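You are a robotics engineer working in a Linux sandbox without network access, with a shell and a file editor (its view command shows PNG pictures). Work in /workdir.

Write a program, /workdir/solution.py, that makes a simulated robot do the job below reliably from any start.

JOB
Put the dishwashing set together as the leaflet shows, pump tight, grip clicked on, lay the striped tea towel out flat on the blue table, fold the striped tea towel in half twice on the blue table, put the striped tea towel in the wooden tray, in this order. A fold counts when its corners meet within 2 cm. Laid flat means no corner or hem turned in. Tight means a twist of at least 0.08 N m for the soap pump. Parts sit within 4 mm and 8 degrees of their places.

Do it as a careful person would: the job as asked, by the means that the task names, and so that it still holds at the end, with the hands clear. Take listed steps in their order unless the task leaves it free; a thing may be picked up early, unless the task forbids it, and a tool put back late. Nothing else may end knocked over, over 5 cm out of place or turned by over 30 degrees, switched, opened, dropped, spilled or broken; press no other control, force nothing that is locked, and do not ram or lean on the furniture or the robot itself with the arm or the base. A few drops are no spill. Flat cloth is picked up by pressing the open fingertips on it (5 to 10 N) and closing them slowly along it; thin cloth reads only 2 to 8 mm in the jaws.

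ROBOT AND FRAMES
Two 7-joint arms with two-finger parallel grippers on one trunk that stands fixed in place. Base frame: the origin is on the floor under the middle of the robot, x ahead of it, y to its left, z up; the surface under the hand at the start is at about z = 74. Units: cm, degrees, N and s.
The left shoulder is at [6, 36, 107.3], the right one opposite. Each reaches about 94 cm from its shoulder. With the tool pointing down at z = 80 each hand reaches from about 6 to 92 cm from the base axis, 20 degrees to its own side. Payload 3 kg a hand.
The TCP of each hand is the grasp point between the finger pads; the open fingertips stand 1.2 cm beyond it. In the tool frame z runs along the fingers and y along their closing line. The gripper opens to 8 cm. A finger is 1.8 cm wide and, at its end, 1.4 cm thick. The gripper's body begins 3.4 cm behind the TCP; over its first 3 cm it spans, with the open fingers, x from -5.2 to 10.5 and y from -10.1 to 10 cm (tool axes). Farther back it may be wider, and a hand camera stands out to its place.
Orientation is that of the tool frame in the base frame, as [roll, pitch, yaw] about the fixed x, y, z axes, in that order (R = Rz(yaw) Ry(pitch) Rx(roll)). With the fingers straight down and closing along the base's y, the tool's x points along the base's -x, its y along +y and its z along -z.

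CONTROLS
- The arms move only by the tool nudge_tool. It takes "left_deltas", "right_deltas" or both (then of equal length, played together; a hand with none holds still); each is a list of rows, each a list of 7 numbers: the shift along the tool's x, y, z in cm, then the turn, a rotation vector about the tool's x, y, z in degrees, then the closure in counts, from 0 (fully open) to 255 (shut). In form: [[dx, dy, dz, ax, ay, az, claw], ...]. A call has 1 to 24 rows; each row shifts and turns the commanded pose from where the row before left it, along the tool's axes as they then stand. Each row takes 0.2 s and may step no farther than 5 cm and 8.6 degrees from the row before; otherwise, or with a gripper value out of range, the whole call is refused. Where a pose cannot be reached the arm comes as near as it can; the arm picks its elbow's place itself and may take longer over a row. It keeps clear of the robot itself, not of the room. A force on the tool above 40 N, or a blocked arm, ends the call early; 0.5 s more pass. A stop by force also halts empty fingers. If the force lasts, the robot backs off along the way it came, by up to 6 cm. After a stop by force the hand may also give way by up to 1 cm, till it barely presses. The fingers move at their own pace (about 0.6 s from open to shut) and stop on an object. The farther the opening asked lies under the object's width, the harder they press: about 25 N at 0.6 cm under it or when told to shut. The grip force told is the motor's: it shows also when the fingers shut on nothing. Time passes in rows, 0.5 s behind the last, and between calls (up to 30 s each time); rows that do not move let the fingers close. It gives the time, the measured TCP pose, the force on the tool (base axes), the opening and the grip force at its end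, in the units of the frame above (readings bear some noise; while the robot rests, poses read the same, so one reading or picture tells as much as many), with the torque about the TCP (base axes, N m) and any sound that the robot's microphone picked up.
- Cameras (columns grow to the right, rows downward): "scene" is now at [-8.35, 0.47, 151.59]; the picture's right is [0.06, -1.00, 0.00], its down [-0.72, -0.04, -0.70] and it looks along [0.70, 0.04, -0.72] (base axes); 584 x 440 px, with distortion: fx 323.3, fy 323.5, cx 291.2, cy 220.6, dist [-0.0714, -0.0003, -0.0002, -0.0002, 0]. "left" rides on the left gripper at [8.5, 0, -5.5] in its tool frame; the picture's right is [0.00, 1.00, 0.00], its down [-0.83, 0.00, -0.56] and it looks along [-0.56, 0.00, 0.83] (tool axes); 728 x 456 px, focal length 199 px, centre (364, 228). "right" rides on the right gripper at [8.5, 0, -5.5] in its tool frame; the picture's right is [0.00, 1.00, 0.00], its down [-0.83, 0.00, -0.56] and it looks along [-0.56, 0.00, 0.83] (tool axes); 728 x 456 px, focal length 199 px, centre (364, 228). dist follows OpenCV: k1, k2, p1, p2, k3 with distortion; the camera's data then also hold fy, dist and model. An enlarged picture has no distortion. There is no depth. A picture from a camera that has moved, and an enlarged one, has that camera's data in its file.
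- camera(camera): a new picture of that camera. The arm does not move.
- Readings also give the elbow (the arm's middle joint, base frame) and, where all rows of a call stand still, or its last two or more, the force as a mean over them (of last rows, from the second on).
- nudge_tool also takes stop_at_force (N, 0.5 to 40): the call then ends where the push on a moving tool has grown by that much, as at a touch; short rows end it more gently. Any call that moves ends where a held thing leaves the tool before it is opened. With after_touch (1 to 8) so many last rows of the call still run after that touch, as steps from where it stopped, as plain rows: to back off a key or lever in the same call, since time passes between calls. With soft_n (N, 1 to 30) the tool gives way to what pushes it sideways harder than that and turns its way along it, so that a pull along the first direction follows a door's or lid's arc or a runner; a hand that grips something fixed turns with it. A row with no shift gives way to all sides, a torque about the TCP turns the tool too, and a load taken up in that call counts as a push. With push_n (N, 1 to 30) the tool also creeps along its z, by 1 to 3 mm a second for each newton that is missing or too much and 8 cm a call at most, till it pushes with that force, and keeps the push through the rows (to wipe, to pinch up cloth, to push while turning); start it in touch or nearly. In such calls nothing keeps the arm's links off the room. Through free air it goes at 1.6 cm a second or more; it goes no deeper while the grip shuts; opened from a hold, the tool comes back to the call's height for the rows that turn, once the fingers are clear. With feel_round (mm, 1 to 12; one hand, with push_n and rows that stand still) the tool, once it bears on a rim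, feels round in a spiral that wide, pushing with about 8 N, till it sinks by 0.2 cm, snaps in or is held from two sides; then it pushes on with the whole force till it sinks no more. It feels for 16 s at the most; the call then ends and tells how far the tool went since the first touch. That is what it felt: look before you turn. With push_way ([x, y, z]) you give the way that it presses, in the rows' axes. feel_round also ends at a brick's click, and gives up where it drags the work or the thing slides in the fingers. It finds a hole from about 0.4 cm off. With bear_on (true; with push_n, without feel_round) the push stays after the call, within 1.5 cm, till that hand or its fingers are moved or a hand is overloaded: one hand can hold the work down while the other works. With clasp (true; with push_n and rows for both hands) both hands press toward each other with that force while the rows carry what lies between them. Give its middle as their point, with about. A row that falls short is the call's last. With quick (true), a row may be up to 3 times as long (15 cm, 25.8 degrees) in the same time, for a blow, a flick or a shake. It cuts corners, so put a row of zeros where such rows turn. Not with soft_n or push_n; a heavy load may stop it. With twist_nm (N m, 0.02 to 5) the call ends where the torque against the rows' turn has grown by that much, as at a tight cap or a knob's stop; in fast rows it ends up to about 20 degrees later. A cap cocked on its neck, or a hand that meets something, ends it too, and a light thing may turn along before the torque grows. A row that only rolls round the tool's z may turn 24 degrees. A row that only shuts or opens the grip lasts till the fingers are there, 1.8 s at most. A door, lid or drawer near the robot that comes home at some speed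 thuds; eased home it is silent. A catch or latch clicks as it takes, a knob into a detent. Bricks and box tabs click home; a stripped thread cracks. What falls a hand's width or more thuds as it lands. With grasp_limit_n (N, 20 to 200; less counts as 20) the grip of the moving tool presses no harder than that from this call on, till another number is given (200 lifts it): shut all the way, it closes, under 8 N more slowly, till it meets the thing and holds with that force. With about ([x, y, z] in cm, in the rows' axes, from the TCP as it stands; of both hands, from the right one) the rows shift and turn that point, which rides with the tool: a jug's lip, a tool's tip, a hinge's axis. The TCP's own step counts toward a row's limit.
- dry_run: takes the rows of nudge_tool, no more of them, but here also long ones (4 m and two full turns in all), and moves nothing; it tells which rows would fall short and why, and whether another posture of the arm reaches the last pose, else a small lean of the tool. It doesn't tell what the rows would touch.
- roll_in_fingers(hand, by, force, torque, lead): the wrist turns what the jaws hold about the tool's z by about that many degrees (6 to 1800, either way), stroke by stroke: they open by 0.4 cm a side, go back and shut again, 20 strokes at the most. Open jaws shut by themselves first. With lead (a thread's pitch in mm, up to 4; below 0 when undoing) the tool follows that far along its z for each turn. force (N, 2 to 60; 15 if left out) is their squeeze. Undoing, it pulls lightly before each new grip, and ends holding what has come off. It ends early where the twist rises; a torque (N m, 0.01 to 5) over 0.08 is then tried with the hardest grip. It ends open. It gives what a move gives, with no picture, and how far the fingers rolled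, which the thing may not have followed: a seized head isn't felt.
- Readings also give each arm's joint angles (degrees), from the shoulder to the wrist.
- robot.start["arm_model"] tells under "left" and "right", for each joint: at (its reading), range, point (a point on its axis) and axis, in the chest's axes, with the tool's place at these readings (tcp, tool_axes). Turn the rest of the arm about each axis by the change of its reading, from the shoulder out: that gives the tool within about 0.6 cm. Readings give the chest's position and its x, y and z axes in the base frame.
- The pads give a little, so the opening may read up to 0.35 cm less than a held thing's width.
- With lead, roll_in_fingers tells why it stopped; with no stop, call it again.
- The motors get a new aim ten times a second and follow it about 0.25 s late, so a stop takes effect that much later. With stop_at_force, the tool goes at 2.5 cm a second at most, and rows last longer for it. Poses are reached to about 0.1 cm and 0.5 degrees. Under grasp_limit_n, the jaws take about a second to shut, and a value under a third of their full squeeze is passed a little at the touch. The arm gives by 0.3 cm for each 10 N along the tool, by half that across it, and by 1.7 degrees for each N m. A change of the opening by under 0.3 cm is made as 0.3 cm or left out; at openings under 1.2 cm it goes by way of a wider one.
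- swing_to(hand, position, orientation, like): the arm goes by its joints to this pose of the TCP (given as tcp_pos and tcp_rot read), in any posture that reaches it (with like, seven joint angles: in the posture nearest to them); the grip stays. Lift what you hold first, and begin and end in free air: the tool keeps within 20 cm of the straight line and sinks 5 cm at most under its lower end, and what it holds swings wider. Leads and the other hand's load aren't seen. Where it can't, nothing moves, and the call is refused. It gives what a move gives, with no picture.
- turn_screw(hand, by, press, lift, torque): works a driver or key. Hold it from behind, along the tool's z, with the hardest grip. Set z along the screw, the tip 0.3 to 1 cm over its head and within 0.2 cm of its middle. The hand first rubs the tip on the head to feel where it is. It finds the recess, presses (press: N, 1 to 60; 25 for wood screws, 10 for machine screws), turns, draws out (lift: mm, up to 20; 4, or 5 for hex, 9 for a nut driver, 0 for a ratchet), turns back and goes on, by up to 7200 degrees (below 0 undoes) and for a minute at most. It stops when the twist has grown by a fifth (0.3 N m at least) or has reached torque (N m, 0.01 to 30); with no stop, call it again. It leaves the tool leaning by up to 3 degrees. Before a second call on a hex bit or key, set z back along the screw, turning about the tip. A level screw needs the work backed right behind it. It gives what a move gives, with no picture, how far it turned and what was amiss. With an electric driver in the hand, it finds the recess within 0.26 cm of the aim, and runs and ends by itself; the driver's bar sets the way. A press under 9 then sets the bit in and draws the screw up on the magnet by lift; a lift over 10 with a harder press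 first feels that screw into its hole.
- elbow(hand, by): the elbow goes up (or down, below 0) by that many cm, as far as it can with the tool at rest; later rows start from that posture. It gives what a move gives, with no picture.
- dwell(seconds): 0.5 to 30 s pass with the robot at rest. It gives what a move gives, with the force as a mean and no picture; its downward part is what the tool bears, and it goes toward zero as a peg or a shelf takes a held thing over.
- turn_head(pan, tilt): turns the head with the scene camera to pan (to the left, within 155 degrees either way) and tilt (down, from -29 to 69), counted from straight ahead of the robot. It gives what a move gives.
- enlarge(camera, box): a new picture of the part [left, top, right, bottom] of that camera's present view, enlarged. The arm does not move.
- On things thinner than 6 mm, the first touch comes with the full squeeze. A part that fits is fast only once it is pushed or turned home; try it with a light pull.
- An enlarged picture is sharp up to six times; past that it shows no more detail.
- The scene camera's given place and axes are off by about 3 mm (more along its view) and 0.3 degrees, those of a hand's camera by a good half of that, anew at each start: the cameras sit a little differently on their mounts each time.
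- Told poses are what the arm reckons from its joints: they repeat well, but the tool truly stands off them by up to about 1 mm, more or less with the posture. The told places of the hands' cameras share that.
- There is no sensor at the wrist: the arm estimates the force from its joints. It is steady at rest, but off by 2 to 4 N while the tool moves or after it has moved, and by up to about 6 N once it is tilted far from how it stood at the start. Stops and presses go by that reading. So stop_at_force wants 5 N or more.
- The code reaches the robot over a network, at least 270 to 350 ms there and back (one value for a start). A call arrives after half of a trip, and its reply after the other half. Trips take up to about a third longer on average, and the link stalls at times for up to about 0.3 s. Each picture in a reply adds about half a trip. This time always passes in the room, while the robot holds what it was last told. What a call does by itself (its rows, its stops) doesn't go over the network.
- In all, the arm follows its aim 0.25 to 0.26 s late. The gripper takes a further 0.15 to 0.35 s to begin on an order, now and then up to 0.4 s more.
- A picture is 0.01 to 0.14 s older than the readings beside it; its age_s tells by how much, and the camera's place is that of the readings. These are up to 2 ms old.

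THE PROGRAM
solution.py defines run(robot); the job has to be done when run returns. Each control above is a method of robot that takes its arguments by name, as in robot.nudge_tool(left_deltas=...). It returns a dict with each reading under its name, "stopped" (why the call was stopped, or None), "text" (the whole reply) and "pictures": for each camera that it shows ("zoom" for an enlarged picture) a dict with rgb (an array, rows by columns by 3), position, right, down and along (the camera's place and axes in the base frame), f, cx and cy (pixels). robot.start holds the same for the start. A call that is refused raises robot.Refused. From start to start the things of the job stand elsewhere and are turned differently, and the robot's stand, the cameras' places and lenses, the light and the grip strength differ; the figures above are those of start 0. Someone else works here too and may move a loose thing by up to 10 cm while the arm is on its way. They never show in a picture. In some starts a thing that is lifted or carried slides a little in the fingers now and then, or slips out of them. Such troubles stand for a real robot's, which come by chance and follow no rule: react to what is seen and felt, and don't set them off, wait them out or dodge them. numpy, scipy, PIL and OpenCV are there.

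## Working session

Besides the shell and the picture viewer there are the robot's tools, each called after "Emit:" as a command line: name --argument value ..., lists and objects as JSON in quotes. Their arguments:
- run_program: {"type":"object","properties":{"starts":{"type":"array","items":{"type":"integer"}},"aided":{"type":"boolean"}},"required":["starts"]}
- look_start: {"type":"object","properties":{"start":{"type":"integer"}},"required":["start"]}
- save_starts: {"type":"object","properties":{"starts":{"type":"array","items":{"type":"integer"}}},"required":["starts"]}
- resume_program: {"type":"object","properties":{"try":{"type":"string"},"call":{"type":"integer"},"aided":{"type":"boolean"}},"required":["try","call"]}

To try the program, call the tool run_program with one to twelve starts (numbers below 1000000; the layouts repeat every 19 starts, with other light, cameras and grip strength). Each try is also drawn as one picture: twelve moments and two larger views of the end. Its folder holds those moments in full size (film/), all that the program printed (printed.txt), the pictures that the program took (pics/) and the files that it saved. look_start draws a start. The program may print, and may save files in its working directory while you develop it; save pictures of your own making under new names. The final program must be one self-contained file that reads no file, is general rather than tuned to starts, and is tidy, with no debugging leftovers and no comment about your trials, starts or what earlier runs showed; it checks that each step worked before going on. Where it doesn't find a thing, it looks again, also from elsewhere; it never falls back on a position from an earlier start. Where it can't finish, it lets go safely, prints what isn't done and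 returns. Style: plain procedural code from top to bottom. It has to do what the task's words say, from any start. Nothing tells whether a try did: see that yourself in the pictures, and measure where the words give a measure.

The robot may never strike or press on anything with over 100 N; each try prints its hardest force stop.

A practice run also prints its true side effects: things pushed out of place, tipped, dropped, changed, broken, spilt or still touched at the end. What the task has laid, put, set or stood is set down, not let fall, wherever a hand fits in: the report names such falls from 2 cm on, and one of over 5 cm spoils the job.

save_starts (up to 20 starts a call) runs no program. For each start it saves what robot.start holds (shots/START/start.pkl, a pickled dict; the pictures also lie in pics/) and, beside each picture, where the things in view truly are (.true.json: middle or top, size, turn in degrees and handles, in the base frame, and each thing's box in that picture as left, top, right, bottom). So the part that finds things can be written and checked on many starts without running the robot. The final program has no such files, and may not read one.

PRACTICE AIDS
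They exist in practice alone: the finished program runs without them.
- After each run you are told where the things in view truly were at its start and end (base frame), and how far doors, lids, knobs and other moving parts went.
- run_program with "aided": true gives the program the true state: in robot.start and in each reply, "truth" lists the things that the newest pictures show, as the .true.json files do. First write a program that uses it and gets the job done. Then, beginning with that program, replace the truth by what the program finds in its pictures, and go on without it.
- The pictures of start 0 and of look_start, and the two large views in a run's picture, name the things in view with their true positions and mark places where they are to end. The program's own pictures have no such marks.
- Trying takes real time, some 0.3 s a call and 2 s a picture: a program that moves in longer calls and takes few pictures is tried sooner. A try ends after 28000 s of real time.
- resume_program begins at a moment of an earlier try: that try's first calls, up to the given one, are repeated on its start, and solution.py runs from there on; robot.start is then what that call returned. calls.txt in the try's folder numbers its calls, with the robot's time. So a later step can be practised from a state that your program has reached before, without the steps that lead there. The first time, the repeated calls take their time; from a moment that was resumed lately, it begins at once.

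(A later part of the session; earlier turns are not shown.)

```bash
cd /workdir && cat src/k_fold.py src/j_spread.py
```

```text
# ---------------------------------------------------------------- folding the towel and putting it away

ROUNDS = 24
UNDER_HALF_LEAD = 0.4


def short_ends(corners):
    """The middles of the towel's two ends: the left one, then the right one."""
    return np.array(sorted([(corners[1] + corners[2]) / 2, (corners[3] + corners[0]) / 2], key=lambda end: -end[1]))


def drape(pinches, size, end, way):
    """The hands' poses that fold the towel at the pinches.

    They lift it till its halves hang back to back, and lay it down by drawing it along the way to the end.
    It comes down at a low slope, so that its hems are swept behind it.
    """
    middle = np.mean([pinch.pose[:2, 3] for pinch in pinches.values()], axis=0)
    hanging = (size - pinches["right"].width) / 2
    turned = turn(z=wrap(heading(way) - heading(pinches["right"].pose[:2, 1]), 180))
    stops = [(hanging + 8.5, hanging + 3), (hanging - 1.5, hanging - 2.5), (3, 2.5), (0, 1)]
    moves = [shift(z=hanging + 3)] + [shift(*end - short * way, height) @ turned @ shift(*-middle) for short, height in stops]
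    return [{hand: leaning(hand, move @ pinch.pose) for hand, pinch in pinches.items()} for move in moves]


def fold(options, size, end, way):
    """Folds the towel with the first of the offered pinches with which the arms can follow."""
    def shortfall(pinches):
        stops = drape(pinches, size, end, way)
        return trial_shortfall([stops[0], {hand: pinch.pose for hand, pinch in pinches.items()}, *stops])

    for hand in OTHER:
        stand_back(hand)
    options = [pinches for pinches in options if all(pinches.values())]
    if not options:
        raise Setback("the hands cannot get at the towel")
    pinches = min(options, key=shortfall)
    take_hold(pinches)
    for goals in drape(pinches, size, end, way):
        carry_cloth(goals, step=2.0)
    release(*pinches, wipe=(pinches["right"].width / 2 + 1.5) * way)


def fold_across(corners):
    """Lays the flat towel's ends on each other, with the crease to the right. The nearer hand may lean out of the way."""
    way = np.array([0, -1])
    near, far = sorted(corners.reshape(2, 2, 2).mean(1) - UNDER_HALF_LEAD * way, key=lambda edge: edge[0])
    line = unit(far - near)
    across = np.array([-line[1], line[0]])
    options = [{hand: plan_pinch(hand, far - 1.4 * line, across, line, 6),
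                OTHER[hand]: plan_pinch(OTHER[hand], near + 1.5 * line, across, line, 6, best_tilt=tilt)}
               for tilt in (0, 12, 24, 36) for hand in sorted(OTHER, key=lambda hand: abs(SHOULDERS[hand][1] - far[1]))]
    fold(options, LENGTH, spot(WIDTH / 2 + 2, 9)[:2], way)


def fold_along(corners):
    """Lays the once folded towel's long edges on each other, and leaves it beside the tray."""
    way = np.array([1, 0])
    left, right = short_ends(corners) - UNDER_HALF_LEAD * way
    line = unit(right - left)
    across = np.array([-line[1], line[0]])
    pinches = {"left": plan_pinch("left", left + 2 * line, across, -line, 7), "right": plan_pinch("right", right - 2 * line, across, line, 7)}
    fold([pinches], WIDTH, np.array([world["things"]["tray"][0, 3] + 4.2, spot(0, LENGTH / 4 + 7)[1]]), way)


def see_tray():
    """Notes where the tray is now."""
    stand_back("left")
    for offset in ((0, 0), (-6, 8), (6, -8)):
        x, y = middle_of("tray")[:2] + offset
        if find([look_down("right", x, y, 34)], "tray", around((x, y), 14)):
            return
    raise Setback("the tray was not found")


def put_in_tray(corners):
    """Takes the folded towel by its closed end and draws it over the rim into the tray."""
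    stand_back("left")
    other, end = short_ends(corners)
    inward = unit(other - end)
    pinch = pinch_at_edge("right", end + 1.5 * inward, inward, np.array([-1, 0]), 5)
    take_hold({"right": pinch})
    tray, trailing = world["things"]["tray"], np.linalg.norm(other - tool("right")[:2, 3])
    way = np.sign(-tray[1, 1]) * tray[:2, 1]
    facing = shift(*-tool("right")[:2, 3]) @ raised(tool("right"), TOUCHING - tool("right")[2, 3])
    for along, height in ((-15.5, 9), (-7, 9), (trailing - 12, 4), (trailing - 9.8, 1.5)):
        goal = shift(*tray[:2, 3] + along * way, height) @ turn(z=wrap(heading(way) - heading(-inward))) @ facing
        carry_cloth({"right": leaning("right", goal)}, step=1.5)
    press_along({"right": (0, 0, 0)}, [0] * 4, 5)
    press_along({"right": (0, -0.6 * pinch.slide, 0)}, np.linspace(0, 0.6 * pinch.width, 7)[1:], 5)
    release("right")


def lies_in_tray(chart):
    tray = world["things"]["tray"]
    return (np.abs((rim_points(chart) - tray[:2, 3]) @ tray[:2, :2]) < [14.3, 10.8]).all()


def do_towel(done):
    """Looks at the towel again and again, and each time takes the next step from how it lies. Notes the steps done."""
    world["towel"] = np.zeros((0, 3))
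    tried, unsure = 0, True
    for _ in range(ROUNDS):
        try:
            if unsure or tried >= 2:
                unsure = False
                see_tray()
            chart, tips = see_towel("right" if tried == 3 else "left", 0.2 + 0.4 * tried)
            corners = flat_corners(chart, tips)
            if tried >= 2 and lies_folded(chart, WIDTH / 2):
                done.add("fold")
                if lies_in_tray(chart):
                    done.add("tray")
                    return
                tried = 3
                put_in_tray(oblong(chart))
            elif tried >= 1 and lies_folded(chart, WIDTH):
                tried = 2
                fold_along(oblong(chart))
            elif corners is not None:
                done.add("flat")
                tried = 1
                fold_across(corners)
            else:
                done -= {"flat", "fold"}
                tried = 0
                if not lay_by_edge(chart, tips):
                    open_out(chart, tips)
        except Setback as setback:
            note("SETBACK", setback)
            unsure = True
            if holding:
                release(*holding)
# ---------------------------------------------------------------- handling cloth

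INSET = 1.2
HALF_FINGER = 0.7
CORNER_PINCH = 5.0
TOUCHING = TABLE + 1.3
OTHER = {"left": "right", "right": "left"}
INWARD = {"left": -90.0, "right": 90.0}

# A pinch: the tool's pose and the opening as the fingertips touch, and how far the hand slides along its y while
# they close. At an edge it slides so that the inner finger stands still and the outer one draws the hem in.
Pinch = namedtuple("Pinch", "pose width slide camera_out")
holding = {}


def spot(depth, width, height=0.0):
    """The place so far behind the table's front edge, to the left of the tray's rim, and over the fingertips' touch."""
    return np.array([world["table"][0][0] + depth, world["tray rim"] + width, TOUCHING + height])


def in_range(hand, pose):
    return 23 < arm_stretch(hand, pose) < 68


def leaning(hand, pose):
    """The pose, leaning from or to the shoulder as little as the arm needs to get there."""
    axis = np.cross([*unit(pose[:2, 3] - SHOULDERS[hand]), 0], [0, 0, 1])
    poses = [shift(*pose[:3, 3]) @ turn(*lean * axis) @ shift(*-pose[:3, 3]) @ pose for lean in sorted(range(-30, 72, 2), key=abs)]
    return next((pose for pose in poses if in_range(hand, pose)), poses[-1])


def reaching(hand, position, yaw):
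    """The pose with the fingers down and that yaw, as nearly as the arm can."""
    twist = wrist_turn(hand, pointing_down(position, yaw))
    return leaning(hand, pointing_down(position, yaw + np.clip(twist, -135, 135) - twist))


def hand_points(pose):
    shares = np.indices((5, 9, 4)).reshape(3, -1).T / [4, 8, 3]
    return apply(pose, np.concatenate([low + shares * np.subtract(high, low) for low, high in HAND_BOXES]))


def plan_pinch(hand, centre, closing, camera_side, width, slide=0.0, other=None, best_tilt=0.0):
    """A pinch about the centre with the fingers closing, and the hand sliding, that way; or None.

    The camera goes to its side if the wrist allows. The hand tilts as far as it has to for reach and for room.
    """
    points = obstacles() if other is None else np.r_[obstacles(), hand_points(other)]
    points = points[points[:, 2] > TABLE + 0.8]
    sides = sorted((1, -1), key=lambda side: side * (closing[1] * camera_side[0] - closing[0] * camera_side[1]))
    for side in sides:
        for tilt in sorted(range(-18, 40, 3), key=lambda tilt: abs(tilt - best_tilt)):
            pose = pointing_down([*centre, TOUCHING], heading(side * closing) - 90, tilt)
            pose[:2, 3] -= 1.2 * pose[:2, 2]
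            stops = pose, raised(pose, 5), pose @ shift(y=side * slide)
            if (abs(wrist_turn(hand, pose)) < 142 and all(in_range(hand, stop) for stop in stops)
                    and min(clearance(stop, HAND_BOXES, points) for stop in stops) > 1
                    and clearance(pose, finger_boxes(0, width), points) > 0.2):
                return Pinch(pose, width, side * slide, side == sides[0])
    return None


def pinch_at_edge(hand, outer, inward, camera_side, width, other=None):
    """The pinch in which the outer fingertip starts at that place and draws the cloth inward; or None."""
    return plan_pinch(hand, outer + (width / 2 + HALF_FINGER) * inward, inward, camera_side, width, width / 2, other)


def pinch_at_tip(hand, chart, tip, other=None):
    """The pinch that takes the towel by this tip, with both fingertips on cloth; or None."""
    if tip.score > CORNER_LIKE:
        outer, inward, away = tip.place + INSET * (tip.long + tip.short), tip.short, -tip.long
    else:
        deep = chart.origin + CELL * np.argwhere(ndimage.binary_erosion(chart.cloth, iterations=int(1.8 / CELL)))
        distances = np.linalg.norm(deep - tip.place, axis=1)
        outer = deep[distances.argmin()]
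        inward, away = unit(deep[distances < distances.min() + 7].mean(0) - outer), SHOULDERS[hand] - outer
    return pinch_at_edge(hand, outer, inward, away, CORNER_PINCH, other)


def move_both(goals, step=4.0, **options):
    """Moves the hands together, each to its goal. Gives why they stopped early, or None."""
    count = max(len(between(hand, tool(hand), goal, step)) for hand, goal in goals.items())
    return play({hand: between(hand, tool(hand), goal, count=count) for hand, goal in goals.items()}, **options)


def press_along(shifts, widths, force):
    """Presses on the cloth while each hand moves by its shift, in the tool's axes, and the fingers go through the widths.

    Gives why that stopped early, or None.
    """
    rows = {hand + "_deltas": [[*map(float, np.divide(offset, len(widths))), 0, 0, 0, claw_for(width)] for width in widths]
            for hand, offset in shifts.items()}
    state["claw"].update(dict.fromkeys(shifts, claw_for(widths[-1])))
    return command("nudge_tool", **rows, push_n=force, grasp_limit_n=200)["stopped"]


def press_on(poses, width, force):
    """Brings the fingertips, that far apart, down on the cloth till they press with the force."""
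    for hand, pose in poses.items():
        state["claw"][hand] = claw_for(width)
        travel(hand, raised(pose, 7))
    move_both({hand: raised(pose, 2) for hand, pose in poses.items()}, step=2.0)
    move_both({hand: raised(pose, 0.2) for hand, pose in poses.items()}, step=0.6, stop_at_force=6)
    for _ in range(3):
        press_along(dict.fromkeys(poses, (0, 0, 0)), [width] * 4, force)
        if min(state["reading"][hand + "_contact_force"][2] for hand in poses) > force - 2.5:
            break
    note("pressed", *poses)


def take_hold(pinches):
    """Presses the open fingertips on the cloth, closes them along it and lifts it a little.

    A pinch that has caught too little is smoothed out and made anew.
    """
    if not all(pinches.values()):
        raise Setback("the hands cannot get at the towel")
    holding.update(pinches)
    hands, width = list(pinches), max(pinch.width for pinch in pinches.values())
    for force in (8, 10, 10):
        for hand, pinch in pinches.items():
            note("take", hand, fmt(pose_numbers(hand, pinch.pose), 1), pinch.slide, width)
        press_on({hand: pinch.pose for hand, pinch in pinches.items()}, width, force)
        if press_along({hand: (0, pinch.slide, 0) for hand, pinch in pinches.items()}, np.linspace(width, 0, 9)[1:], force):
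            press_along(dict.fromkeys(pinches, (0, 0, 0)), [0] * 3, force)
        note("pinch", *pinches)
        pinches = {hand: pinch for hand, pinch in pinches.items() if opening(hand) < 0.15}
        if not pinches:
            return carry_cloth({hand: raised(tool(hand), 3) for hand in hands}, step=1.5)
        press_along({hand: (0, -0.8 * pinch.slide, 0) for hand, pinch in pinches.items()}, np.linspace(0, 0.8 * width, 6)[1:], 5)
        move_both({hand: raised(tool(hand), 4) for hand in pinches})
    raise Setback("the fingers got no good hold of the towel")


def carry_cloth(goals, step=4.0, **options):
    stopped = move_both(goals, step, **options)
    if any(opening(hand) < 0.1 for hand in goals) or (stopped and not options):
        raise Setback(f"the towel slipped or was held fast: {stopped}")


def yaw_of(hand):
    return pose_numbers(hand, tool(hand))[3]


def lifted(hand, height):
    return reaching(hand, tool(hand)[:3, 3] + [0, 0, height], yaw_of(hand))


def release(*hands, wipe=(0, 0)):
    """Opens the fingers, moves them on by the wipe so that what they held falls that way, and lifts the hands."""
    for hand in hands:
        del holding[hand]
        state["claw"][hand] = claw_for(max(opening(hand), 3.5))
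    play({hand: [tool(hand)] * 3 for hand in hands})
    if np.any(wipe):
        move_both({hand: shift(*wipe) @ tool(hand) for hand in hands}, step=1.0)
    move_both({hand: raised(tool(hand), 4) for hand in hands}, step=2.0)
    move_both({hand: lifted(hand, 8) for hand in hands})


def stand_back(hand):
    """Parks the hand, and untwists its arm."""
    pose = PARKED[hand]
    if np.linalg.norm(tool(hand)[:3, 3] - pose[:3, 3]) > 2:
        move(hand, lifted(hand, max(100 - tool(hand)[2, 3], 0)), pose)
    if abs(state["reading"][hand + "_joint angles"][2]) > 15:
        command("swing_to", hand=hand, position=pose[:3, 3].tolist(), like=UNTWISTED,
                orientation=Rotation.from_matrix(pose[:3, :3]).as_euler("xyz", degrees=True).tolist())


def see_towel(hand="left", height=0.2):
    """Looks down on the towel with that hand: the left over the towel's place, the right over the tray; then elsewhere."""
    places = [("left", spot(17, 24)), ("right", spot(20, -11)), ("left", spot(17, 55)), ("right", spot(38, 10))]
    for hand, (x, y, _) in sorted(places, key=lambda place: place is not places[hand == "right"]):
        if hand in holding:
            continue
        if OTHER[hand] not in holding:
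            stand_back(OTHER[hand])
        travel(hand, overhead(hand, x, y, 34))
        view = look(hand, [x, y, TABLE], 25)
        view["blockers"] += [(dict(solids=[box(*zip(*corners)) for corners in HAND_BOXES + finger_boxes(0, 1)]), tool(OTHER[hand]))]
        chart = chart_of(view, height)
        if chart.cloth.sum() * CELL ** 2 > 80:
            tips = tips_of(chart)
            note("chart", view, chart, tips)
            return chart, tips
    raise Setback("the towel was not seen")


# ---------------------------------------------------------------- laying the towel out

LEFT = LENGTH + 2.5
HANGING = WIDTH - INSET - HALF_FINGER - CORNER_PINCH


def string_out():
    """Lets the towel hang from the right hand, then draws it along the table, so that its lowest corner trails."""
    carry_cloth({"right": lifted("right", 28)})
    for width, height in ((38, 54), (38, 50), (16, 30), (-12, 8)):
        carry_cloth({"right": reaching("right", spot(16, width, height), 60)}, step=3.0)


def side_by_side(depth, height, span):
    """The poses in which the hands hold the towel up along the table, the left one over its left edge."""
    poses = {}
    for hand, width in (("left", LEFT - INSET), ("right", LEFT - INSET - span)):
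        yaw = INWARD[hand] if holding[hand].camera_out else -INWARD[hand]
        poses[hand] = reaching(hand, spot(depth, width, height), yaw)
    return poses


def stretch():
    """Lifts the towel by both pinches and draws it taut. Gives the span between the hands."""
    span = max(np.linalg.norm(tool("left")[:2, 3] - tool("right")[:2, 3]) - 4, 24)
    carry_cloth({hand: lifted(hand, 8) for hand in holding})
    carry_cloth(side_by_side(16, 38, span))
    carry_cloth(side_by_side(16, 38, np.hypot(LENGTH, WIDTH)), stop_at_force=6)
    span = np.linalg.norm(tool("left")[:3, 3] - tool("right")[:3, 3]) - 0.7
    note("span", span)
    carry_cloth(side_by_side(16, 38, span))
    return span


def lay_down(span, end):
    """Lays the hanging towel down by drawing it across the table, till the hands are at that depth."""
    way = np.sign(end - 16)
    carry_cloth(side_by_side(16 - 14 * way, HANGING + 2, span))
    carry_cloth(side_by_side(16 + 11 * way, 4.5, span), step=2.5)
    carry_cloth(side_by_side(end, 4 + 0.7 * way, span), step=1.5)


def spread(span):
    """Lays the towel, held by a long edge, out flat.

    The held hem would end up tucked under. So it is let go past the table's front edge, where it falls open,
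    and the towel is then drawn back under the fingertips.
    """
    lay_down(span, -0.5)
    release("left", "right")
    ends = {hand: plan_pinch(hand, spot(30, LEFT - width)[:2], np.array([0, 1]), np.array([-1, 0]), 6)
            for hand, width in (("left", 7), ("right", LENGTH - 7))}
    if not all(ends.values()):
        raise Setback("the hands have no room to draw the towel back")
    press_on({hand: shift(x=-12) @ end.pose for hand, end in ends.items()}, 6, 6)
    press_along({hand: 12 * end.pose[0, :3] for hand, end in ends.items()}, [6] * 15, 6)
    move_both({hand: raised(tool(hand), 8) for hand in ends}, step=2.0)


def take_first(hand, chart, tips):
    """Pinches the first of the tips that the hand can get at. Gives that tip."""
    other = tool(OTHER[hand]) if OTHER[hand] in holding else None
    for tip in tips:
        pinch = pinch_at_tip(hand, chart, tip, other)
        if pinch:
            note("tip", fmt(tip.place, 1), "%.2f" % tip.score)
            if other is None:
                stand_back(OTHER[hand])
            take_hold({hand: pinch})
            return tip
    raise Setback(f"the {hand} hand cannot get at the towel")


def lay_by_edge(chart, tips):
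    """If a long edge lies open from corner to corner, lays the towel anew by it. Gives whether one did."""
    edges = [(left, right) for left in tips for right in tips if left.place[1] > right.place[1] + 20 and left.yellow == right.yellow
             and leads_to(chart, left, right.place) and leads_to(chart, right, left.place)]
    for left, right in sorted(edges, key=lambda edge: -edge[0].score - edge[1].score):
        pinches = {"left": pinch_at_tip("left", chart, left), "right": pinch_at_tip("right", chart, right)}
        if all(pinches.values()):
            take_hold(pinches)
            spread(stretch())
            return True
    return False


def open_out(chart, tips):
    """Takes a corner, finds the other end of its long edge, and lays the towel out by both."""
    first = take_first("right", chart, sorted(tips, key=lambda tip: -tip.score - 0.004 * tip.place[1]))
    single = first.score > 0.7 and opening("right") < 0.36
    string_out()
    way = -np.sign(np.linalg.det([first.long, first.short]))
    for attempt in range(3 if single else 0):
        chart, tips = see_towel()
        held = tool("right")[:2, 3]
        ends = sorted((tip for tip in tips if np.linalg.norm(tip.place - held) > 24),
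                      key=lambda tip: -np.linalg.norm(tip.place - held) - 8 * tip.score - 50 * leads_to(chart, tip, held))
        take_first("left", chart, ends)
        span = stretch()
        if LENGTH - 6 < span < LENGTH - 0.5:
            return spread(span)
        lay_down(span, 16 + 12 * way * (-1) ** attempt)
        release("left")
    release("right")
```

Emit:
resume_program --try "028_start18" --call 413 --aided true

```text
start 18: the program ran to its end; ended at 918 s after 24 calls; force stops 0; side effects: st grid on the floor; st pad1 on the floor; st pad2 on the floor; st bottle on the floor; st pump on the floor; st soap on the floor; picture: runs/029_start18/film.png
truly, at the start (base frame, cm): stoneware organizer middle [71.6, 26.5, 75.5], turned -102.0 degrees; drain insert middle [58.0, 20.5, 76.3], turned -15.0 degrees; scouring pad middle [64.9, 45.8, 76.5], turned -130.0 degrees; scouring pad middle [47.2, 13.4, 76.5], turned -122.0 degrees; amber soap bottle middle [70.8, -2.8, 79.1], turned 87.0 degrees; brush cup middle [47.3, -3.6, 75.4], turned 3.0 degrees; dish soap cake middle [54.3, 8.9, 74.6], turned -20.0 degrees; pot brush head middle [47.1, 21.9, 76.3], turned -96.0 degrees; soap pump middle [51.2, 6.6, 76.2], turned 33.0 degrees; pot brush grip middle [61.5, -1.3, 75.8], turned 40.0 degrees; striped tea towel middle [68.0, -15.7, 76.7], its own corners [[69.4, -14.0, 74.3], [78.9, -8.5, 76.7], [66.7, -10.9, 79.8], [62.1, -27.8, 74.1]], 16% lying open; blue table top [69.9, -5.0, 74.0], turned -90.0 degrees; tray top [60.0, -42.0, 74.5], turned -90.0 degrees; pump stand middle [57.5, 34.0, 78.2], turned -90.0 degrees; wooden tray middle [60.0, -42.0, 75.1], turned -90.0 degrees
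truly, at the end (base frame, cm): stoneware organizer middle [68.9, 40.0, 75.5], turned -82.0 degrees; drain insert middle [37.2, 67.5, 2.8], turned 31.0 degrees; scouring pad middle [42.8, 79.5, 1.7], turned 155.0 degrees; scouring pad middle [41.8, 75.5, 2.9], turned 154.0 degrees; amber soap bottle middle [55.7, 70.5, 2.9], turned 90.0 degrees; brush cup middle [-231.0, -580.0, -5998.7], turned -24.0 degrees; dish soap cake middle [30.0, 69.8, 2.1], turned -24.0 degrees; pot brush head middle [38.6, 71.0, 2.8], turned 133.0 degrees; soap pump middle [37.5, 75.3, 2.8], turned -93.0 degrees; pot brush grip middle [36.0, 79.4, 2.3], turned -146.0 degrees; striped tea towel middle [56.2, -14.7, 74.7], its own corners [[41.9, -17.0, 74.4], [43.0, -12.1, 74.1], [51.3, -1.4, 74.1], [50.6, -1.6, 74.1]], 33% lying open; blue table top [69.9, -5.0, 74.0], turned -90.0 degrees; tray top [60.0, -42.0, 74.5], turned -90.0 degrees
```

```bash
cd /workdir && cat dev/x.py dev/towel.py dev/aid.py var.sh mk.sh lg.sh; cat src/d_motion.py src/i_cloth.py
```

```text
import traceback
def setup(robot,error):
    begin(robot); true_world(fresh_lenses()); lenses['left']['error']=np.array(error)
    say('table',world['table'],'leaflet',fmt(world['things']['leaflet'][:2,3],1) if 'leaflet' in world['things'] else None,tow())
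def own(): return np.array(tr('striped tea towel')[0]['own_corners'])[:,:2]
def st(tag,*hands):
    r=state['reading']; say(tag,*['%s z%.2f F%s w%.2f'%(h[0],tool(h)[2,3],fmt(r[h+'_contact_force'],1),opening(h)) for h in hands],tow())
def shot(tag='',c=None,r=30):
    if c is None: c=np.r_[own().mean(0),75]
    v=look('scene',c,r); im=cv2.resize(v['rgb'][:,:,::-1],(400,300),interpolation=cv2.INTER_AREA)
    cv2.putText(im,'s%d t%d %s'%(NS[0],state['reading']['t'],tag),(3,16),0,.55,(0,0,255),2); cv2.imwrite('snap%03d.jpg'%NS[0],im); NS[0]+=1
def touch(poses,width,force,n=6):
    for h,p in poses.items(): state['claw'][h]=claw_for(width)
    for h,p in poses.items():
        if np.linalg.norm(tool(h)[:3,3]-raised(p,6)[:3,3])>1: travel(h,raised(p,6))
    move_both({h:raised(p,0.8) for h,p in poses.items()},step=1.5)
    command('nudge_tool',**{h+'_deltas':[[0,0,0,0,0,0,state['claw'][h]]]*n for h in poses},push_n=force); st('pressed',*poses)
def drag(points,way,force=5,width=6):
    poses={h:plan_pinch(h,np.array(p,float),np.array([0,1.]),np.array([-1.,0])).pose for h,p in points.items()}
    touch(poses,width,force); n=int(np.linalg.norm(way)/0.8)+1
    command('nudge_tool',**{h+'_deltas':[[*map(float,poses[h][:3,:3].T@np.r_[way,0]/n),0,0,0,state['claw'][h]]]*n for h in poses},push_n=force); st('dragged',*poses)
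    move_both({h:raised(tool(h),6) for h in poses},step=2); st('up',*poses)
def shut(slides,width,force,n):
    command('nudge_tool',**{h+'_deltas':[[0,float(s/n),0,0,0,0,claw_for(w)] for w in np.linspace(width,0,n+1)[1:]] for h,s in slides.items()},push_n=force,grasp_limit_n=200)
    for h in slides: state['claw'][h]=255
    st('shut',*slides)
def go(goals,step=2.5):
    s=move_both(goals,step); st('go'+(' STOP '+s[:40] if s else ''),*goals)
def wipe_off(hands,way,width=4,length=6):
    for h in hands: state['claw'][h]=claw_for(width)
    go({h:shift(*(np.array(way)*length),0)@tool(h) for h in hands},1.0)
    go({h:raised(tool(h),8) for h in hands})
def step(f,*a):
    try: f(*a)
    except Exception: say('ERR',traceback.format_exc()[-700:])
def fold1(width=8):
    c=own(); right=c[c[:,1]<c[:,1].mean()].mean(0); left=c[c[:,1]>c[:,1].mean()].mean(0); e=unit(left-right); n=np.array([e[1],-e[0]])
    P={'left':plan_pinch('left',left-1.5*e,n,e).pose,'right':plan_pinch('right',right+1.5*e,n,-e).pose}
    touch(P,width,7); shut({h:0 for h in P},width,7,10); shot('shut')
    mid=(left+right)/2; end=np.array([world['table'][0][0]+22,mid[1]])
    at=lambda back,h:{k:shift(*(end-back*n-mid),h)@p for k,p in P.items()}
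    go({h:raised(p,16) for h,p in P.items()}); shot('up')
    go(at(19,15)); go(at(4,2.5),2); shot('low'); go(at(0,1.0),1.5)
    wipe_off(P,n); shot('fold1'); see_towel(); say(tr('striped tea towel'))
def fold2(width=8):
    c=np.array(tr('striped tea towel')[0]['corners'])[:,:2]; mid=c.mean(0); o=own()
    e=unit(o[o[:,1]>mid[1]].mean(0)-o[o[:,1]<mid[1]].mean(0)); mid+=e*((o.mean(0)-mid)@e)
    stand_back('left'); p=plan_pinch('right',mid,e,np.array([-1.,0])).pose
    touch({'right':p},width,7); shut({'right':0},width,7,10); shot('shut',r=20)
    go({'right':raised(p,12)}); shot('half',np.r_[mid,82],20)
    go({'right':raised(p,24)}); shot('up',np.r_[mid,86],18)
    at=lambda back,h:{'right':shift(*(-e*(12-back)),h)@p}
    go(at(27,22)); go(at(4,2.5),2); shot('low',np.r_[mid,76],18); go(at(0,1.3),1.5)
    wipe_off(['right'],-e); shot('fold2',np.r_[mid,75],18); see_towel(); say(tr('striped tea towel'))
import time
def tow():
    t=tr('striped tea towel')
    return (' '.join(fmt(c,1) for c in t[0]['own_corners'])+' open %s top %s'%(t[0]['lies_open'],t[0]['top_z'])) if t else ''
NCH=[0]
def drawchart(view,ch,tips,half=(22,34),s=8):
    P=cloth_points(ch); c=(P.min(0)+P.max(0))/2
    G=floor_grid((c[0]-half[0],c[0]+half[0]),(c[1]-half[1],c[1]+half[1]),1/s)[::-1,::-1][:2*half[0]*s,:2*half[1]*s]+[0,0,.2]
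    im=sample(view['rgb'][:,:,::-1].copy(),project(view,G),cv2.BORDER_CONSTANT)
    px=lambda p:(int((c[1]-p[1]+half[1])*s),int((c[0]-p[0]+half[0])*s))
    for p in rim_points(ch)[::2]: cv2.circle(im,px(p),0,(255,0,0),-1)
    for t in tips:
        if t.score<.25: cv2.circle(im,px(t.place),3,(120,0,120),-1); continue
        col=(0,0,255) if t.score>CORNER_LIKE else (120,0,120)
        cv2.line(im,px(t.place),px(t.place+4*t.long),col,2); cv2.line(im,px(t.place),px(t.place+2*t.short),col,1)
        cv2.putText(im,'%d%s'%(100*t.score,'WY'[t.yellow]),px(t.place),0,.55,(0,0,0),2,cv2.LINE_AA)
    for t in tr('striped tea towel'):
        for k,q in enumerate(t['own_corners']): cv2.putText(im,str(k),(px(q)[0]-5,px(q)[1]+5),0,.55,(0,255,0),2)
    cv2.putText(im,'#%d t%d'%(NCH[0],state['reading']['t']),(3,16),0,.55,(255,255,255),1)
    cv2.imwrite('chart%02d.jpg'%NCH[0],im); NCH[0]+=1
_note=note
def note(kind,*a):
    if kind=='chart':
        say('chart #%d'%NCH[0],'area %.2f'%(a[1].cloth.sum()*CELL**2/LENGTH/WIDTH),tow()); drawchart(*a[:3])
    elif kind=='pressed': say(kind,*['%s z%.2f F%.1f'%(h[0],tool(h)[2,3],state['reading'][h+'_contact_force'][2]) for h in a])
    elif kind=='pinch': say(kind,*[opening(h) for h in a],tow())
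    elif kind=='span': say(kind,'%.1f'%a[0],state['reading']['left_contact_force'],state['reading']['right_contact_force'],tow())
    else: _note(kind,*a)
def true_world(T):
    t=[t.get('centre') or t['top'] for t in T if t['name'] in('tray','wooden tray')][0]; W=world['things']; W.clear()
    world['table']=(t[0]-20.1,t[0]+39.9),(t[1]-23,t[1]+97); W['tray']=shift(t[0],t[1],74); world['tray rim']=t[1]+11
    for t in T:
        if t['name']=='leaflet': W['leaflet']=shift(*t['centre'][:2],74)@turn(z=t['yaw']+90)@shift(x=-9.65)
        if t['name']=='pump stand': W['stand']=shift(*t['centre'][:2],74)@turn(z=t['yaw'])
def fresh_lenses():
    P={c:state['robot'].camera(camera=c) for c in('scene','left','right')}
    state['reading']=dict(state['reading'],pictures={c:P[c]['pictures'][c] for c in P}); learn_lenses()
    return [t for c in P for t in P[c]['truth']]
def clear_table():
    """dev only: throws the parts off to the left"""
    play({hand: between(hand, tool(hand), PARKED[hand], count=24) for hand in PARKED})
    T=state['robot'].camera(camera='scene')['truth']; true_world(T); ty=world['things']['tray'][1,3]; f=world['table'][0][0]
    L=[t for t in T if t['name'] in TRUE.values() and t['name'] not in('wooden tray','pump stand') and (t['centre'][1]-ty<68 or 'organ' in t['name'])]
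    for t in sorted(L,key=lambda t:-t['centre'][2]):
        c=np.array(t['centre']); yaw=t['yaw']; z=max(2*c[2]-74-1.8,75.5)
        if 'organ' in t['name']: c[:2]+=2.1*turn(z=yaw)[:2,0]; yaw+=90; z=76.6
        if 'pad' in t['name']: z=78
        if 'pump' in t['name']: z=76
        yaw=wrap(yaw+45,180)-45
        state['claw']['left']=claw_for(4 if 'organ' in t['name'] else 7.5)
        move('left',reaching('left',np.r_[c[:2],96],yaw),reaching('left',np.r_[c[:2],z],yaw)); set_fingers('left',0)
        move('left',reaching('left',np.r_[c[:2],96],yaw),reaching('left',np.array([max(f-8,22),ty+112,96]),-20)); set_fingers('left',8)
def clear_parts():
    """dev only: throws the loose parts off to the left and pretends they are seated"""
    ty=world['things']['tray'][1,3]; f=world['table'][0][0]
    park('left'); T=state['robot'].camera(camera='scene')['truth']
    for n in SEATS:
        t=truth_of(n,world['things'][n])[0] if 0 else None
    L=[t for t in T if t['name'] in TRUE.values() and t['name'] not in('wooden tray','pump stand','stoneware organizer') and t['centre'][1]-ty<70]
    for t in sorted(L,key=lambda t:-t['centre'][2]):
        c=np.array(t['centre']); yaw=t['yaw']; z=max(2*c[2]-74-1.8,75.5)
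        if 'pad' in t['name']: z=78
        if 'pump' in t['name']: z=76
        yaw=wrap(yaw+45,180)-45
        state['claw']['left']=claw_for(7.5)
        try:
            move('left',reaching('left',np.r_[c[:2],96],yaw),reaching('left',np.r_[c[:2],z],yaw)); set_fingers('left',0)
            move('left',reaching('left',np.r_[c[:2],96],yaw),reaching('left',np.array([max(f-8,22),ty+112,96]),-20)); set_fingers('left',8)
        except Setback as e: say('clear',e)
    for n in SEATS: world['things'][n]=seat_of(n)
NS=[0]
def snap(tag=''):
    c=np.mean([tool(h)[:3,3] for h in holding],axis=0) if holding else spot(17,22)
    c[2]=74+(c[2]-74)*.45
    v=look('scene',c,26 if len(holding)!=1 else 22); im=cv2.resize(v['rgb'][:,:,::-1],(400,300),interpolation=cv2.INTER_AREA)
    cv2.putText(im,'s%d t%d %s'%(NS[0],state['reading']['t'],tag),(3,16),0,.55,(0,0,255),2); cv2.imwrite('snap%03d.jpg'%NS[0],im); NS[0]+=1
_carry=carry_cloth
import sys
def carry_cloth(goals,step=4.0,**o):
    if state['reading']['t']>LIMIT[0]: raise TimeoutError
    _carry(goals,step,**o); who=sys._getframe(1).f_code.co_name
    miss=[np.linalg.norm(tool(h)[:3,3]-g[:3,3]) for h,g in goals.items()]
    if max(miss)>1 and not o: say('  miss',who,fmt(miss,1))
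    if who in SNAP and step<=2.0 or (who=="lay_down" and "lay_down" in SNAP and step==2.5): snap(who); say("  at",*[fmt(tool(h)[:3,3],1) for h in goals],tow(),'q',*[fmt(joints(h)[:3],0) for h in goals])
_release=release
def release(*h,**k):
    _release(*h,**k); say('released',h,k,tow())
LIMIT=[1e9]
SNAP=['drape','lay_down']
_see=see_towel
def see_towel(*a,**k):
    if state['reading']['t']>LIMIT[0]: raise TimeoutError
    return _see(*a,**k)
NAMES={'stoneware organizer':'organizer','drain insert':'insert','amber soap bottle':'bottle','brush cup':'cup','dish soap cake':'cake','pot brush head':'brush head','pot brush grip':'brush grip','pump stand':'stand'}
def tr(name): return [t for t in state['reading']['truth'] if t['name']==name]
def brief(t): return (t['centre'],t['yaw'],t['tilt'])
def show(tag,h='left'):
    r=state['reading']; n=pose_numbers(h,tool(h))
    print(tag,'t',r['t'],np.round(n,2).tolist(),'F',r[h+'_contact_force'],'T',r[h+'_ft_torque'],'w',r[h+'_grip_width'],r[h+'_gripper_force'],r['stopped'] or '',[l for l in r['text'].split('\n') if 'sound' in l or 'heard' in l or 'felt' in l] or '')
def joints(h='left'): return state['reading'][h+'_joint angles']
def zoom_box(c,P,rad,W,H):
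    u,v=project(c,P); z=(np.array(P)-c['position'])@c['along']
    hh=min(max(c['f']*rad/z,H/12),H/2); hw=hh*W/H
    u=np.clip(u,hw,W-hw); v=np.clip(v,hh,H-hh)
    return [int(b) for b in (u-hw,v-hh,u+hw,v+hh)]
def zoom_hand(h,P,rad):
    T=tool(h); R=T[:3,:3]
    c=dict(position=apply(T,[8.5,0,-5.5]),right=R@[0,1,0],down=R@[-.827,0,-.562],along=R@[-.562,0,.827],f=198.9,cx=364,cy=228)
    return state['robot'].enlarge(camera=h,box=zoom_box(c,P,rad,728,456))['pictures']['zoom']
def zoom_scene(P,rad):
    c={k:np.array(v) for k,v in state['scene'].items() if k in('position','right','down','along','f','cx','cy')}
    return state['robot'].enlarge(camera='scene',box=zoom_box(c,P,rad,584,440))['pictures']['zoom']
def aided_world():
    W=world['things']; W.clear(); pads=[]
    for t in state['reading']['truth']:
        if t['name'] in NAMES: W[NAMES[t['name']]]=shift(*t['centre'][:2],t['foot_top_z'][0])@turn(z=t['yaw'])
        if t['name']=='scouring pad': pads.append(shift(*t['centre'][:2],t['foot_top_z'][0])@turn(z=t['yaw']))
        if t['name']=='leaflet':
            F=shift(*t['centre'][:2],74)@turn(z=t['yaw'])
            world['fixed']=apply(F,[[a,-9.65+s*.4,s] for a in np.arange(-21,21.1,1.) for s in np.arange(0,26.6,1.)])
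        if t['name']=='striped tea towel':
            c=np.array(t['corners'])[:,:2]; m=c.mean(0)
            world['towel']=np.array([[*(m+(a+(b-a)*s-m)*k),74+h] for a,b in zip(c,np.roll(c,1,0)) for s in np.linspace(0,1,12) for k,h in ((1,1),(1,3),(.7,5),(.3,7))])
    if len(pads)==2: W['pink pad'],W['blue pad']=pads
    for t in tr('soap pump'): state['pump']=t
def begin(robot):
    state['robot']=robot; state['reading']=robot.start
    if 'scene' in robot.start.get('pictures',{}): state['scene']=robot.start['pictures']['scene']
    for h in ('left','right'):
        state['claw'][h]=claw_for(opening(h)) if robot.start[h+'_gripper_force']<5 else 255
TRUE={v:k for k,v in NAMES.items()}; TRUE.update({'pink pad':'scouring pad','blue pad':'scouring pad','pump':'soap pump','tray':'wooden tray'})
VERB={'find':0,'recheck':0,'plan':0,'grip':0,'above':0}
def truth_of(name,frame):
    c=middle_of(name,frame); T=[t for t in state['reading'].get('truth',[]) if t['name']==TRUE.get(name) and 'centre' in t]
    return (min(T,key=lambda t:np.linalg.norm(c-t['centre'])),c) if T else (None,c)
def err(name,frame):
    if frame is None: return 'none'
    t,c=truth_of(name,frame)
    if t is None: return '@'+fmt(c)
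    e=c-t['centre']; s='e'+fmt(e@tool('left')[:3,:3])
    if name in('organizer','insert','pink pad','blue pad'): s+=' y%.1f'%wrap(heading(frame[:,0])-t['yaw'],360 if name=='organizer' else 180)
    if t['tilt']>1 : s+=' tilt%d/%d'%(t['tilt'],np.degrees(np.arccos(np.clip(frame[2,2],-1,1))))
    return s
def fmt(a,n=2): return '['+' '.join('%.*f'%(n,x) for x in np.ravel(a))+']'
LOG=open('log.txt','w')
def say(*a):
    LOG.write('%6.1f '%state['reading']['t']+' '.join(str(x) for x in a)+'\n'); LOG.flush()
def sounds():
    r=state['reading']; return {k:v for k,v in r.items() if 'sound' in k or 'heard' in k or 'felt' in k or 'feel' in k} or ''
def note(kind,*a):
    r=state['reading']
    if kind in('find','recheck','target'): say(kind,a[0],'%.2f'%a[1],err(a[0],a[2]))
    elif kind=='calibrate': say(kind,fmt(a[0][2:]),fmt(a[1],3))
    elif kind=='plan': say(kind,a[0],'%.2f'%a[1],*[fmt(pose_numbers('left',p),0) for p in a[2:]])
    elif kind=='verify': say(kind,a[0],'%.2f'%a[1],err(a[0],a[2]),'off',fmt(a[3]),'lean %.2f %.0f'%a[4:])
    elif kind=='grip': say(kind,a[0],opening('left'),r['left_gripper_force'],'q',fmt(joints(),0))
    elif kind=='held':
        name,kept,score,d=a; H=tool('left'); say(kind,name,'w',opening('left'),'kin',err(name,H@state['held']),'%.2f %.2f slide %.2f'%(kept,score,d))
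    elif kind in('above','lowered','seated','feel'):
        t,_=truth_of(a[0],world['things'][a[0]] if kind=='seated' else tool('left')@state['held']); o=tr('stoneware organizer'); rel=''
        if t and o: rel=fmt(apply(inverse(shift(*o[0]['centre'][:2],74)@turn(z=o[0]['yaw'])),t['centre']))+' yaw %d tilt %d'%(t['yaw']-o[0]['yaw'],t['tilt'])
        say(kind,a[0],*['%.2f'%x for x in a[1:]],rel,'F',r['left_contact_force'],(r['stopped'] or '')[:50])
    else: say(kind,*a)
_command=command
def command(name,**k):
    r=_command(name,**k)
    extra=[l for l in r.get('text','').split('\n') if any(w in l for w in('sound','heard','click','thud','crack','left the','short'))]
    if extra or (r.get('stopped') and 'stop_at_force' not in k): say('   !',name,(r.get('stopped') or '')[:130],[e[:150] for e in extra if not e.startswith('stopped')])
    return r
#!/bin/bash
# var.sh EXPERIMENT 'python statement'
cd /workdir; printf 'def VARIANT():\n    %s\n' "$2" > dev/_v.py; ./mk.sh a-k dev/aid.py dev/towel.py dev/x.py dev/$1.py dev/_v.py
#!/bin/bash
# usage: ./mk.sh abcde [extra files]
cd /workdir; p=$1; shift
cat $(ls src/[$p]_*.py) "$@" > solution.py && python -m py_compile solution.py && wc -l solution.py
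#!/bin/bash
# lg.sh run pattern [starts]
r=$1; p=$2; shift 2
for d in runs/${r}_start*; do s=${d##*start}; if [ $# -gt 0 ] && [[ ! " $* " =~ " $s " ]]; then continue; fi; echo "== $s"; grep -E "$p" $d/log.txt | sed 's/-0\.00/0/g; s/0\.00\b/0/g; s/  */ /g' | cut -c1-${W:-170}; done
# ---------------------------------------------------------------- moving the arms

SHOULDERS = {"left": np.array([6.0, 36.0]), "right": np.array([6.0, -36.0])}
SHOULDER_HEIGHT = 107.3
EASY_YAW = {"left": -45.0, "right": 45.0}
state = {"robot": None, "reading": None, "claw": {"left": 0, "right": 0}, "heard": "", "hold": None}


class Setback(Exception):
    """A step did not work as it should."""


def command(name, **arguments):
    try:
        reply = getattr(state["robot"], name)(**arguments)
    except state["robot"].Refused as refusal:
        raise Setback(f"a move was refused: {refusal}") from None
    if "left_tcp_pos" in reply:
        state["reading"] = reply
        state["heard"] += "".join(line for line in reply["text"].splitlines() if line.startswith("heard"))
    return reply


def tool(hand):
    frame = shift(*state["reading"][hand + "_tcp_pos"])
    frame[:3, :3] = Rotation.from_euler("xyz", state["reading"][hand + "_tcp_rot"], degrees=True).as_matrix()
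    return frame


def opening(hand):
    return state["reading"][hand + "_grip_width"]


def raised(frame, height):
    return shift(z=height) @ frame


def wrist_turn(hand, frame):
    """How far the pose's yaw lies from the middle of the wrist's range."""
    return wrap(heading(frame[:3, 1]) - 90 - heading(frame[:2, 3] - SHOULDERS[hand]) - EASY_YAW[hand])


def arm_stretch(hand, frame):
    """How far the wrist is from the shoulder at this pose. The arm manages about 21 to 71 cm."""
    x, y, z = apply(inverse(frame), [*SHOULDERS[hand], SHOULDER_HEIGHT])
    return np.hypot(np.hypot(x, y) - 8.8, z + 20.7)


def pose_numbers(hand, frame):
    """The position, yaw, tilt and side tilt of a pose, with the yaw counted within the wrist's range."""
    yaw, tilt, side = Rotation.from_matrix((frame @ turn(y=180))[:3, :3]).as_euler("ZYX", degrees=True)
    middle = heading(frame[:2, 3] - SHOULDERS[hand]) + EASY_YAW[hand]
    return np.r_[frame[:3, 3], middle + wrap(yaw - middle), tilt, -side]


def between(hand, start, goal, step=4.5, count=None):
    """Evenly spaced poses after start, up to goal."""
    first, last = pose_numbers(hand, start), pose_numbers(hand, goal)
    change = last - first
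    count = count or int(max(np.linalg.norm(change[:3]) / step, np.abs(change[3:]).sum() / 8)) + 1
    return [pointing_down(numbers[:3], *numbers[3:]) for numbers in np.linspace(first, last, count + 1)[1:]]


def through(hand, goals, step=4.5):
    """Poses from the present one through all the goals."""
    stops = [tool(hand), *goals]
    return [pose for start, goal in zip(stops, stops[1:]) for pose in between(hand, start, goal, step)]


def rows_for(hand, poses):
    steps = [inverse(start) @ goal for start, goal in zip([tool(hand), *poses], poses)]
    return [[*map(float, step[:3, 3]), *map(float, rotation_vector(step)), state["claw"][hand]] for step in steps]


def play(paths, **options):
    """Sends each hand along its poses. Gives why it stopped early, or None."""
    for first in range(0, len(next(iter(paths.values()))), 24):
        rows = {hand + "_deltas": rows_for(hand, poses[first:first + 24]) for hand, poses in paths.items()}
        for row, *_ in rows.values():
            row[:6] = (row[:6] / np.max([1, np.linalg.norm(row[:3]) / 4.9, np.linalg.norm(row[3:6]) / 8.5])).tolist()
        stopped = command("nudge_tool", **rows, **options)["stopped"]
        if stopped:
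            return stopped
    return None


def move(hand, *goals, step=4.5, **options):
    return play({hand: through(hand, goals, step)}, **options)


def claw_for(width):
    return int(round(np.clip(255 * (1 - width / 8), 0, 255)))


def set_fingers(hand, width, **options):
    state["claw"][hand] = claw_for(width)
    command("nudge_tool", **{hand + "_deltas": [[0, 0, 0, 0, 0, 0, state["claw"][hand]]]}, **options)
    return opening(hand)


def trial_shortfall(stops):
    """By how much the hands would miss their way if they went through the stops together."""
    paths = {hand: [tool(hand)] for hand in stops[0]}
    for goals in stops:
        for hand, goal in goals.items():
            paths[hand] += between(hand, paths[hand][-1], goal, count=24 // len(stops))
    reply = state["robot"].dry_run(**{hand + "_deltas": rows_for(hand, poses[1:]) for hand, poses in paths.items()})["text"]
    note("trial", reply.replace("\n", " | ")[:300])
    return sum(map(float, re.findall(r"short by ([\d.]+) cm", reply)))


# ---------------------------------------------------------------- seeing the towel

LENGTH, WIDTH = 45.0, 31.0
STRIPE_PERIOD, YELLOW_WIDTH = WIDTH / 8, 1.55
CELL = 0.2
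CORNER_LIKE = 0.5

# The table from above, in cells from an origin: where the towel lies, and where it is yellow.
Chart = namedtuple("Chart", "origin cloth yellow")

# A tip of the towel's outline: how much it looks like a corner lying flat (0 to 1), the ways of its long and short
# edge, and whether its outermost stripe is yellow.
Tip = namedtuple("Tip", "place score long short yellow")


def cloth_coloured(view, pixels):
    _, red, blue = np.moveaxis(sample(view["shades"], pixels), -1, 0)
    return (red - blue > 0.19) & (np.abs(red - 0.12 + 0.2 * blue) < 0.1) & inside(view, pixels)


def chart_of(view, height=0.2):
    (front, back), (right, left) = world["table"]
    grid = floor_grid((front, back), (right, left), CELL) + [0, 0, height]
    pixels = project(view, grid)
    light, _, blue = np.moveaxis(sample(view["shades"], pixels), -1, 0)
    hidden, tray = (sample(silhouette(view, things).astype(np.float32), pixels) > 0.5
                    for things in (bodies("tray") + view["blockers"], [(MODELS["tray"], world["things"]["tray"])]))
    cloth = cloth_coloured(view, pixels) & ~hidden
    yellow = ndimage.binary_opening(cloth & (blue < -0.72))
    cloth &= (ndimage.distance_transform_edt(~yellow) < 4.5 / CELL) & (~tray | (light > -0.4) | (blue < -0.6))
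    labels, count = ndimage.label(ndimage.binary_opening(ndimage.binary_closing(cloth, iterations=2), iterations=2))
    largest = labels == 1 + np.bincount(labels[yellow], minlength=count + 2)[1:].argmax()
    cloth = ndimage.binary_fill_holes(ndimage.binary_closing(cloth) & ndimage.binary_dilation(largest, iterations=4))
    return Chart(np.array([front, right]), cloth, yellow & cloth)


def read(chart, layer, points):
    cells = np.rint((points - chart.origin) / CELL).astype(int)
    return layer[np.clip(cells[..., 0], 0, layer.shape[0] - 1), np.clip(cells[..., 1], 0, layer.shape[1] - 1)]


def cloth_points(chart):
    return chart.origin + CELL * np.argwhere(chart.cloth)


def rim_points(chart):
    contours = cv2.findContours(chart.cloth.astype(np.uint8), cv2.RETR_EXTERNAL, cv2.CHAIN_APPROX_NONE)[0]
    return chart.origin + CELL * max(contours, key=cv2.contourArea)[:, 0, ::-1]


def patch(firsts, seconds):
    return np.stack(np.meshgrid(firsts, seconds), -1).reshape(-1, 2)


def as_corner(chart, place):
    """The corner that best matches the chart about this place."""
    places = place + patch(*[np.arange(-0.8, 0.9, 0.2)] * 2)
    axes = np.array([turn(z=angle)[:2, :2].T * [[1], [side]] for angle in range(0, 360, 5) for side in (1, -1)])
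    along, off = np.arange(0.4, 4.2, 0.6), [-0.45, -1.0]
    inner = patch(along[::2], np.arange(0.35, 5.3, 0.45))

    def shown(layer, points):
        return read(chart, layer, places[:, None, None] + points @ axes)

    shape = (shown(chart.cloth, np.r_[patch(along, [0.35]), patch([0.35], along)]).mean(-1)
             * (1 - shown(chart.cloth, patch(along, off)).mean(-1)) * (1 - shown(chart.cloth, patch(off, along)).mean(-1)))
    yellow = shown(chart.yellow, inner)
    patterns = [(inner[:, 1] + lead) % STRIPE_PERIOD < YELLOW_WIDTH for lead in (YELLOW_WIDTH, 0)]
    scores = np.array([shape * (yellow[..., pattern].mean(-1) - yellow[..., ~pattern].mean(-1)) for pattern in patterns])
    colour, where, which = np.unravel_index(scores.argmax(), scores.shape)
    return Tip(places[where], scores.max(), *axes[which], bool(colour))


def tips_of(chart):
    """The pointed places of the towel's outline, the best corners first."""
    rim = rim_points(chart)
    share = read(chart, ndimage.gaussian_filter(chart.cloth.astype(float), 1.5 / CELL), rim)
    pointed = (share == ndimage.minimum_filter1d(share, int(4 / CELL), mode="wrap")) & (share < 0.42)
    return sorted((as_corner(chart, place) for place in rim[pointed]), key=lambda tip: -tip.score)


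def edge_run(chart, tip):
    """How far from the corner its long edge lies on top: so far its outermost stripe goes on unbroken."""
    steps = np.arange(1.5, LENGTH, 0.5)
    slope, bend = patch(np.arange(-0.25, 0.26, 0.02), np.arange(-0.012, 0.0121, 0.001)).T[..., None]
    points = tip.place + steps[:, None] * tip.long + (0.9 + slope * steps + bend * steps ** 2)[..., None] * tip.short
    same = read(chart, chart.yellow if tip.yellow else chart.cloth & ~chart.yellow, points)
    return 1.5 + 0.5 * np.cumprod(same[:, 1:] | same[:, :-1], axis=1).sum(1).max()


def leads_to(chart, tip, place):
    """Whether the tip is a corner whose long edge lies on top and runs to the place."""
    offset = place - tip.place
    return (tip.score > CORNER_LIKE and LENGTH - 11 < np.linalg.norm(offset) < LENGTH + 2 and unit(offset) @ tip.long > 0.85
            and edge_run(chart, tip) > LENGTH / 2)


def oblong(chart):
    """The corners of the smallest rectangle round the towel, in turn, the first two on a side along the stripes."""
    corners = cv2.boxPoints(cv2.minAreaRect(rim_points(chart).astype(np.float32))).astype(float)
    points = cloth_points(chart)
    changes = [(read(chart, chart.yellow, points) != read(chart, chart.yellow, points + unit(corners[k + 1] - corners[k]))).mean()
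               for k in (0, 1)]
    return np.roll(corners, -np.argmin(changes), axis=0)


def sides_of(corners):
    """The rectangle's size along and across the stripes."""
    return np.linalg.norm(np.diff(corners[:3], axis=0), axis=1)


def spans(chart, corners):
    """The towel's size at many places between the corners: along the first side, and across it."""
    sizes = []
    for first, second, third, fourth in (corners, np.roll(corners, -1, 0)):
        margin = 2 / np.linalg.norm(fourth - first)
        shares = np.linspace(margin, 1 - margin, 12)[:, None]
        starts, ends = first + shares * (fourth - first), second + shares * (third - second)
        steps = np.arange(-4, np.linalg.norm(second - first) + 4, 0.1)[:, None, None]
        sizes.append(0.1 * read(chart, chart.cloth, starts + steps * unit(ends - starts)).sum(0))
    return sizes


def flat_corners(chart, tips):
    """The towel's own corners, in the order of oblong, if it lies flat with no corner or hem turned in; else None."""
    clear = [tip for tip in tips if tip.score > 0.75]
    if len(clear) < 4:
        return None
    clear = [min(clear, key=lambda tip: np.linalg.norm(tip.place - corner)) for corner in oblong(chart)]
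    corners = np.array([tip.place for tip in clear])
    if sides_of(corners).min() < WIDTH / 2 or not clear[0].yellow == clear[1].yellow != clear[2].yellow == clear[3].yellow:
        return None
    lengths, widths = spans(chart, corners)
    note("flat", fmt(lengths, 1), fmt(widths, 1))
    return corners if lengths.min() > LENGTH - 1.6 and widths.min() > WIDTH - 1.4 else None


def lies_folded(chart, width):
    """Whether the towel is half as long as when flat and that wide, with its layers even."""
    corners = oblong(chart)
    lengths, widths = spans(chart, corners)
    note("folded", fmt(sides_of(corners), 1), fmt(lengths, 1), fmt(widths, 1))
    excess = sides_of(corners) - [LENGTH / 2, width]
    return excess.max() < 2.5 and np.median(lengths) > LENGTH / 2 - 2.5 and np.median(widths) > width - 2
```

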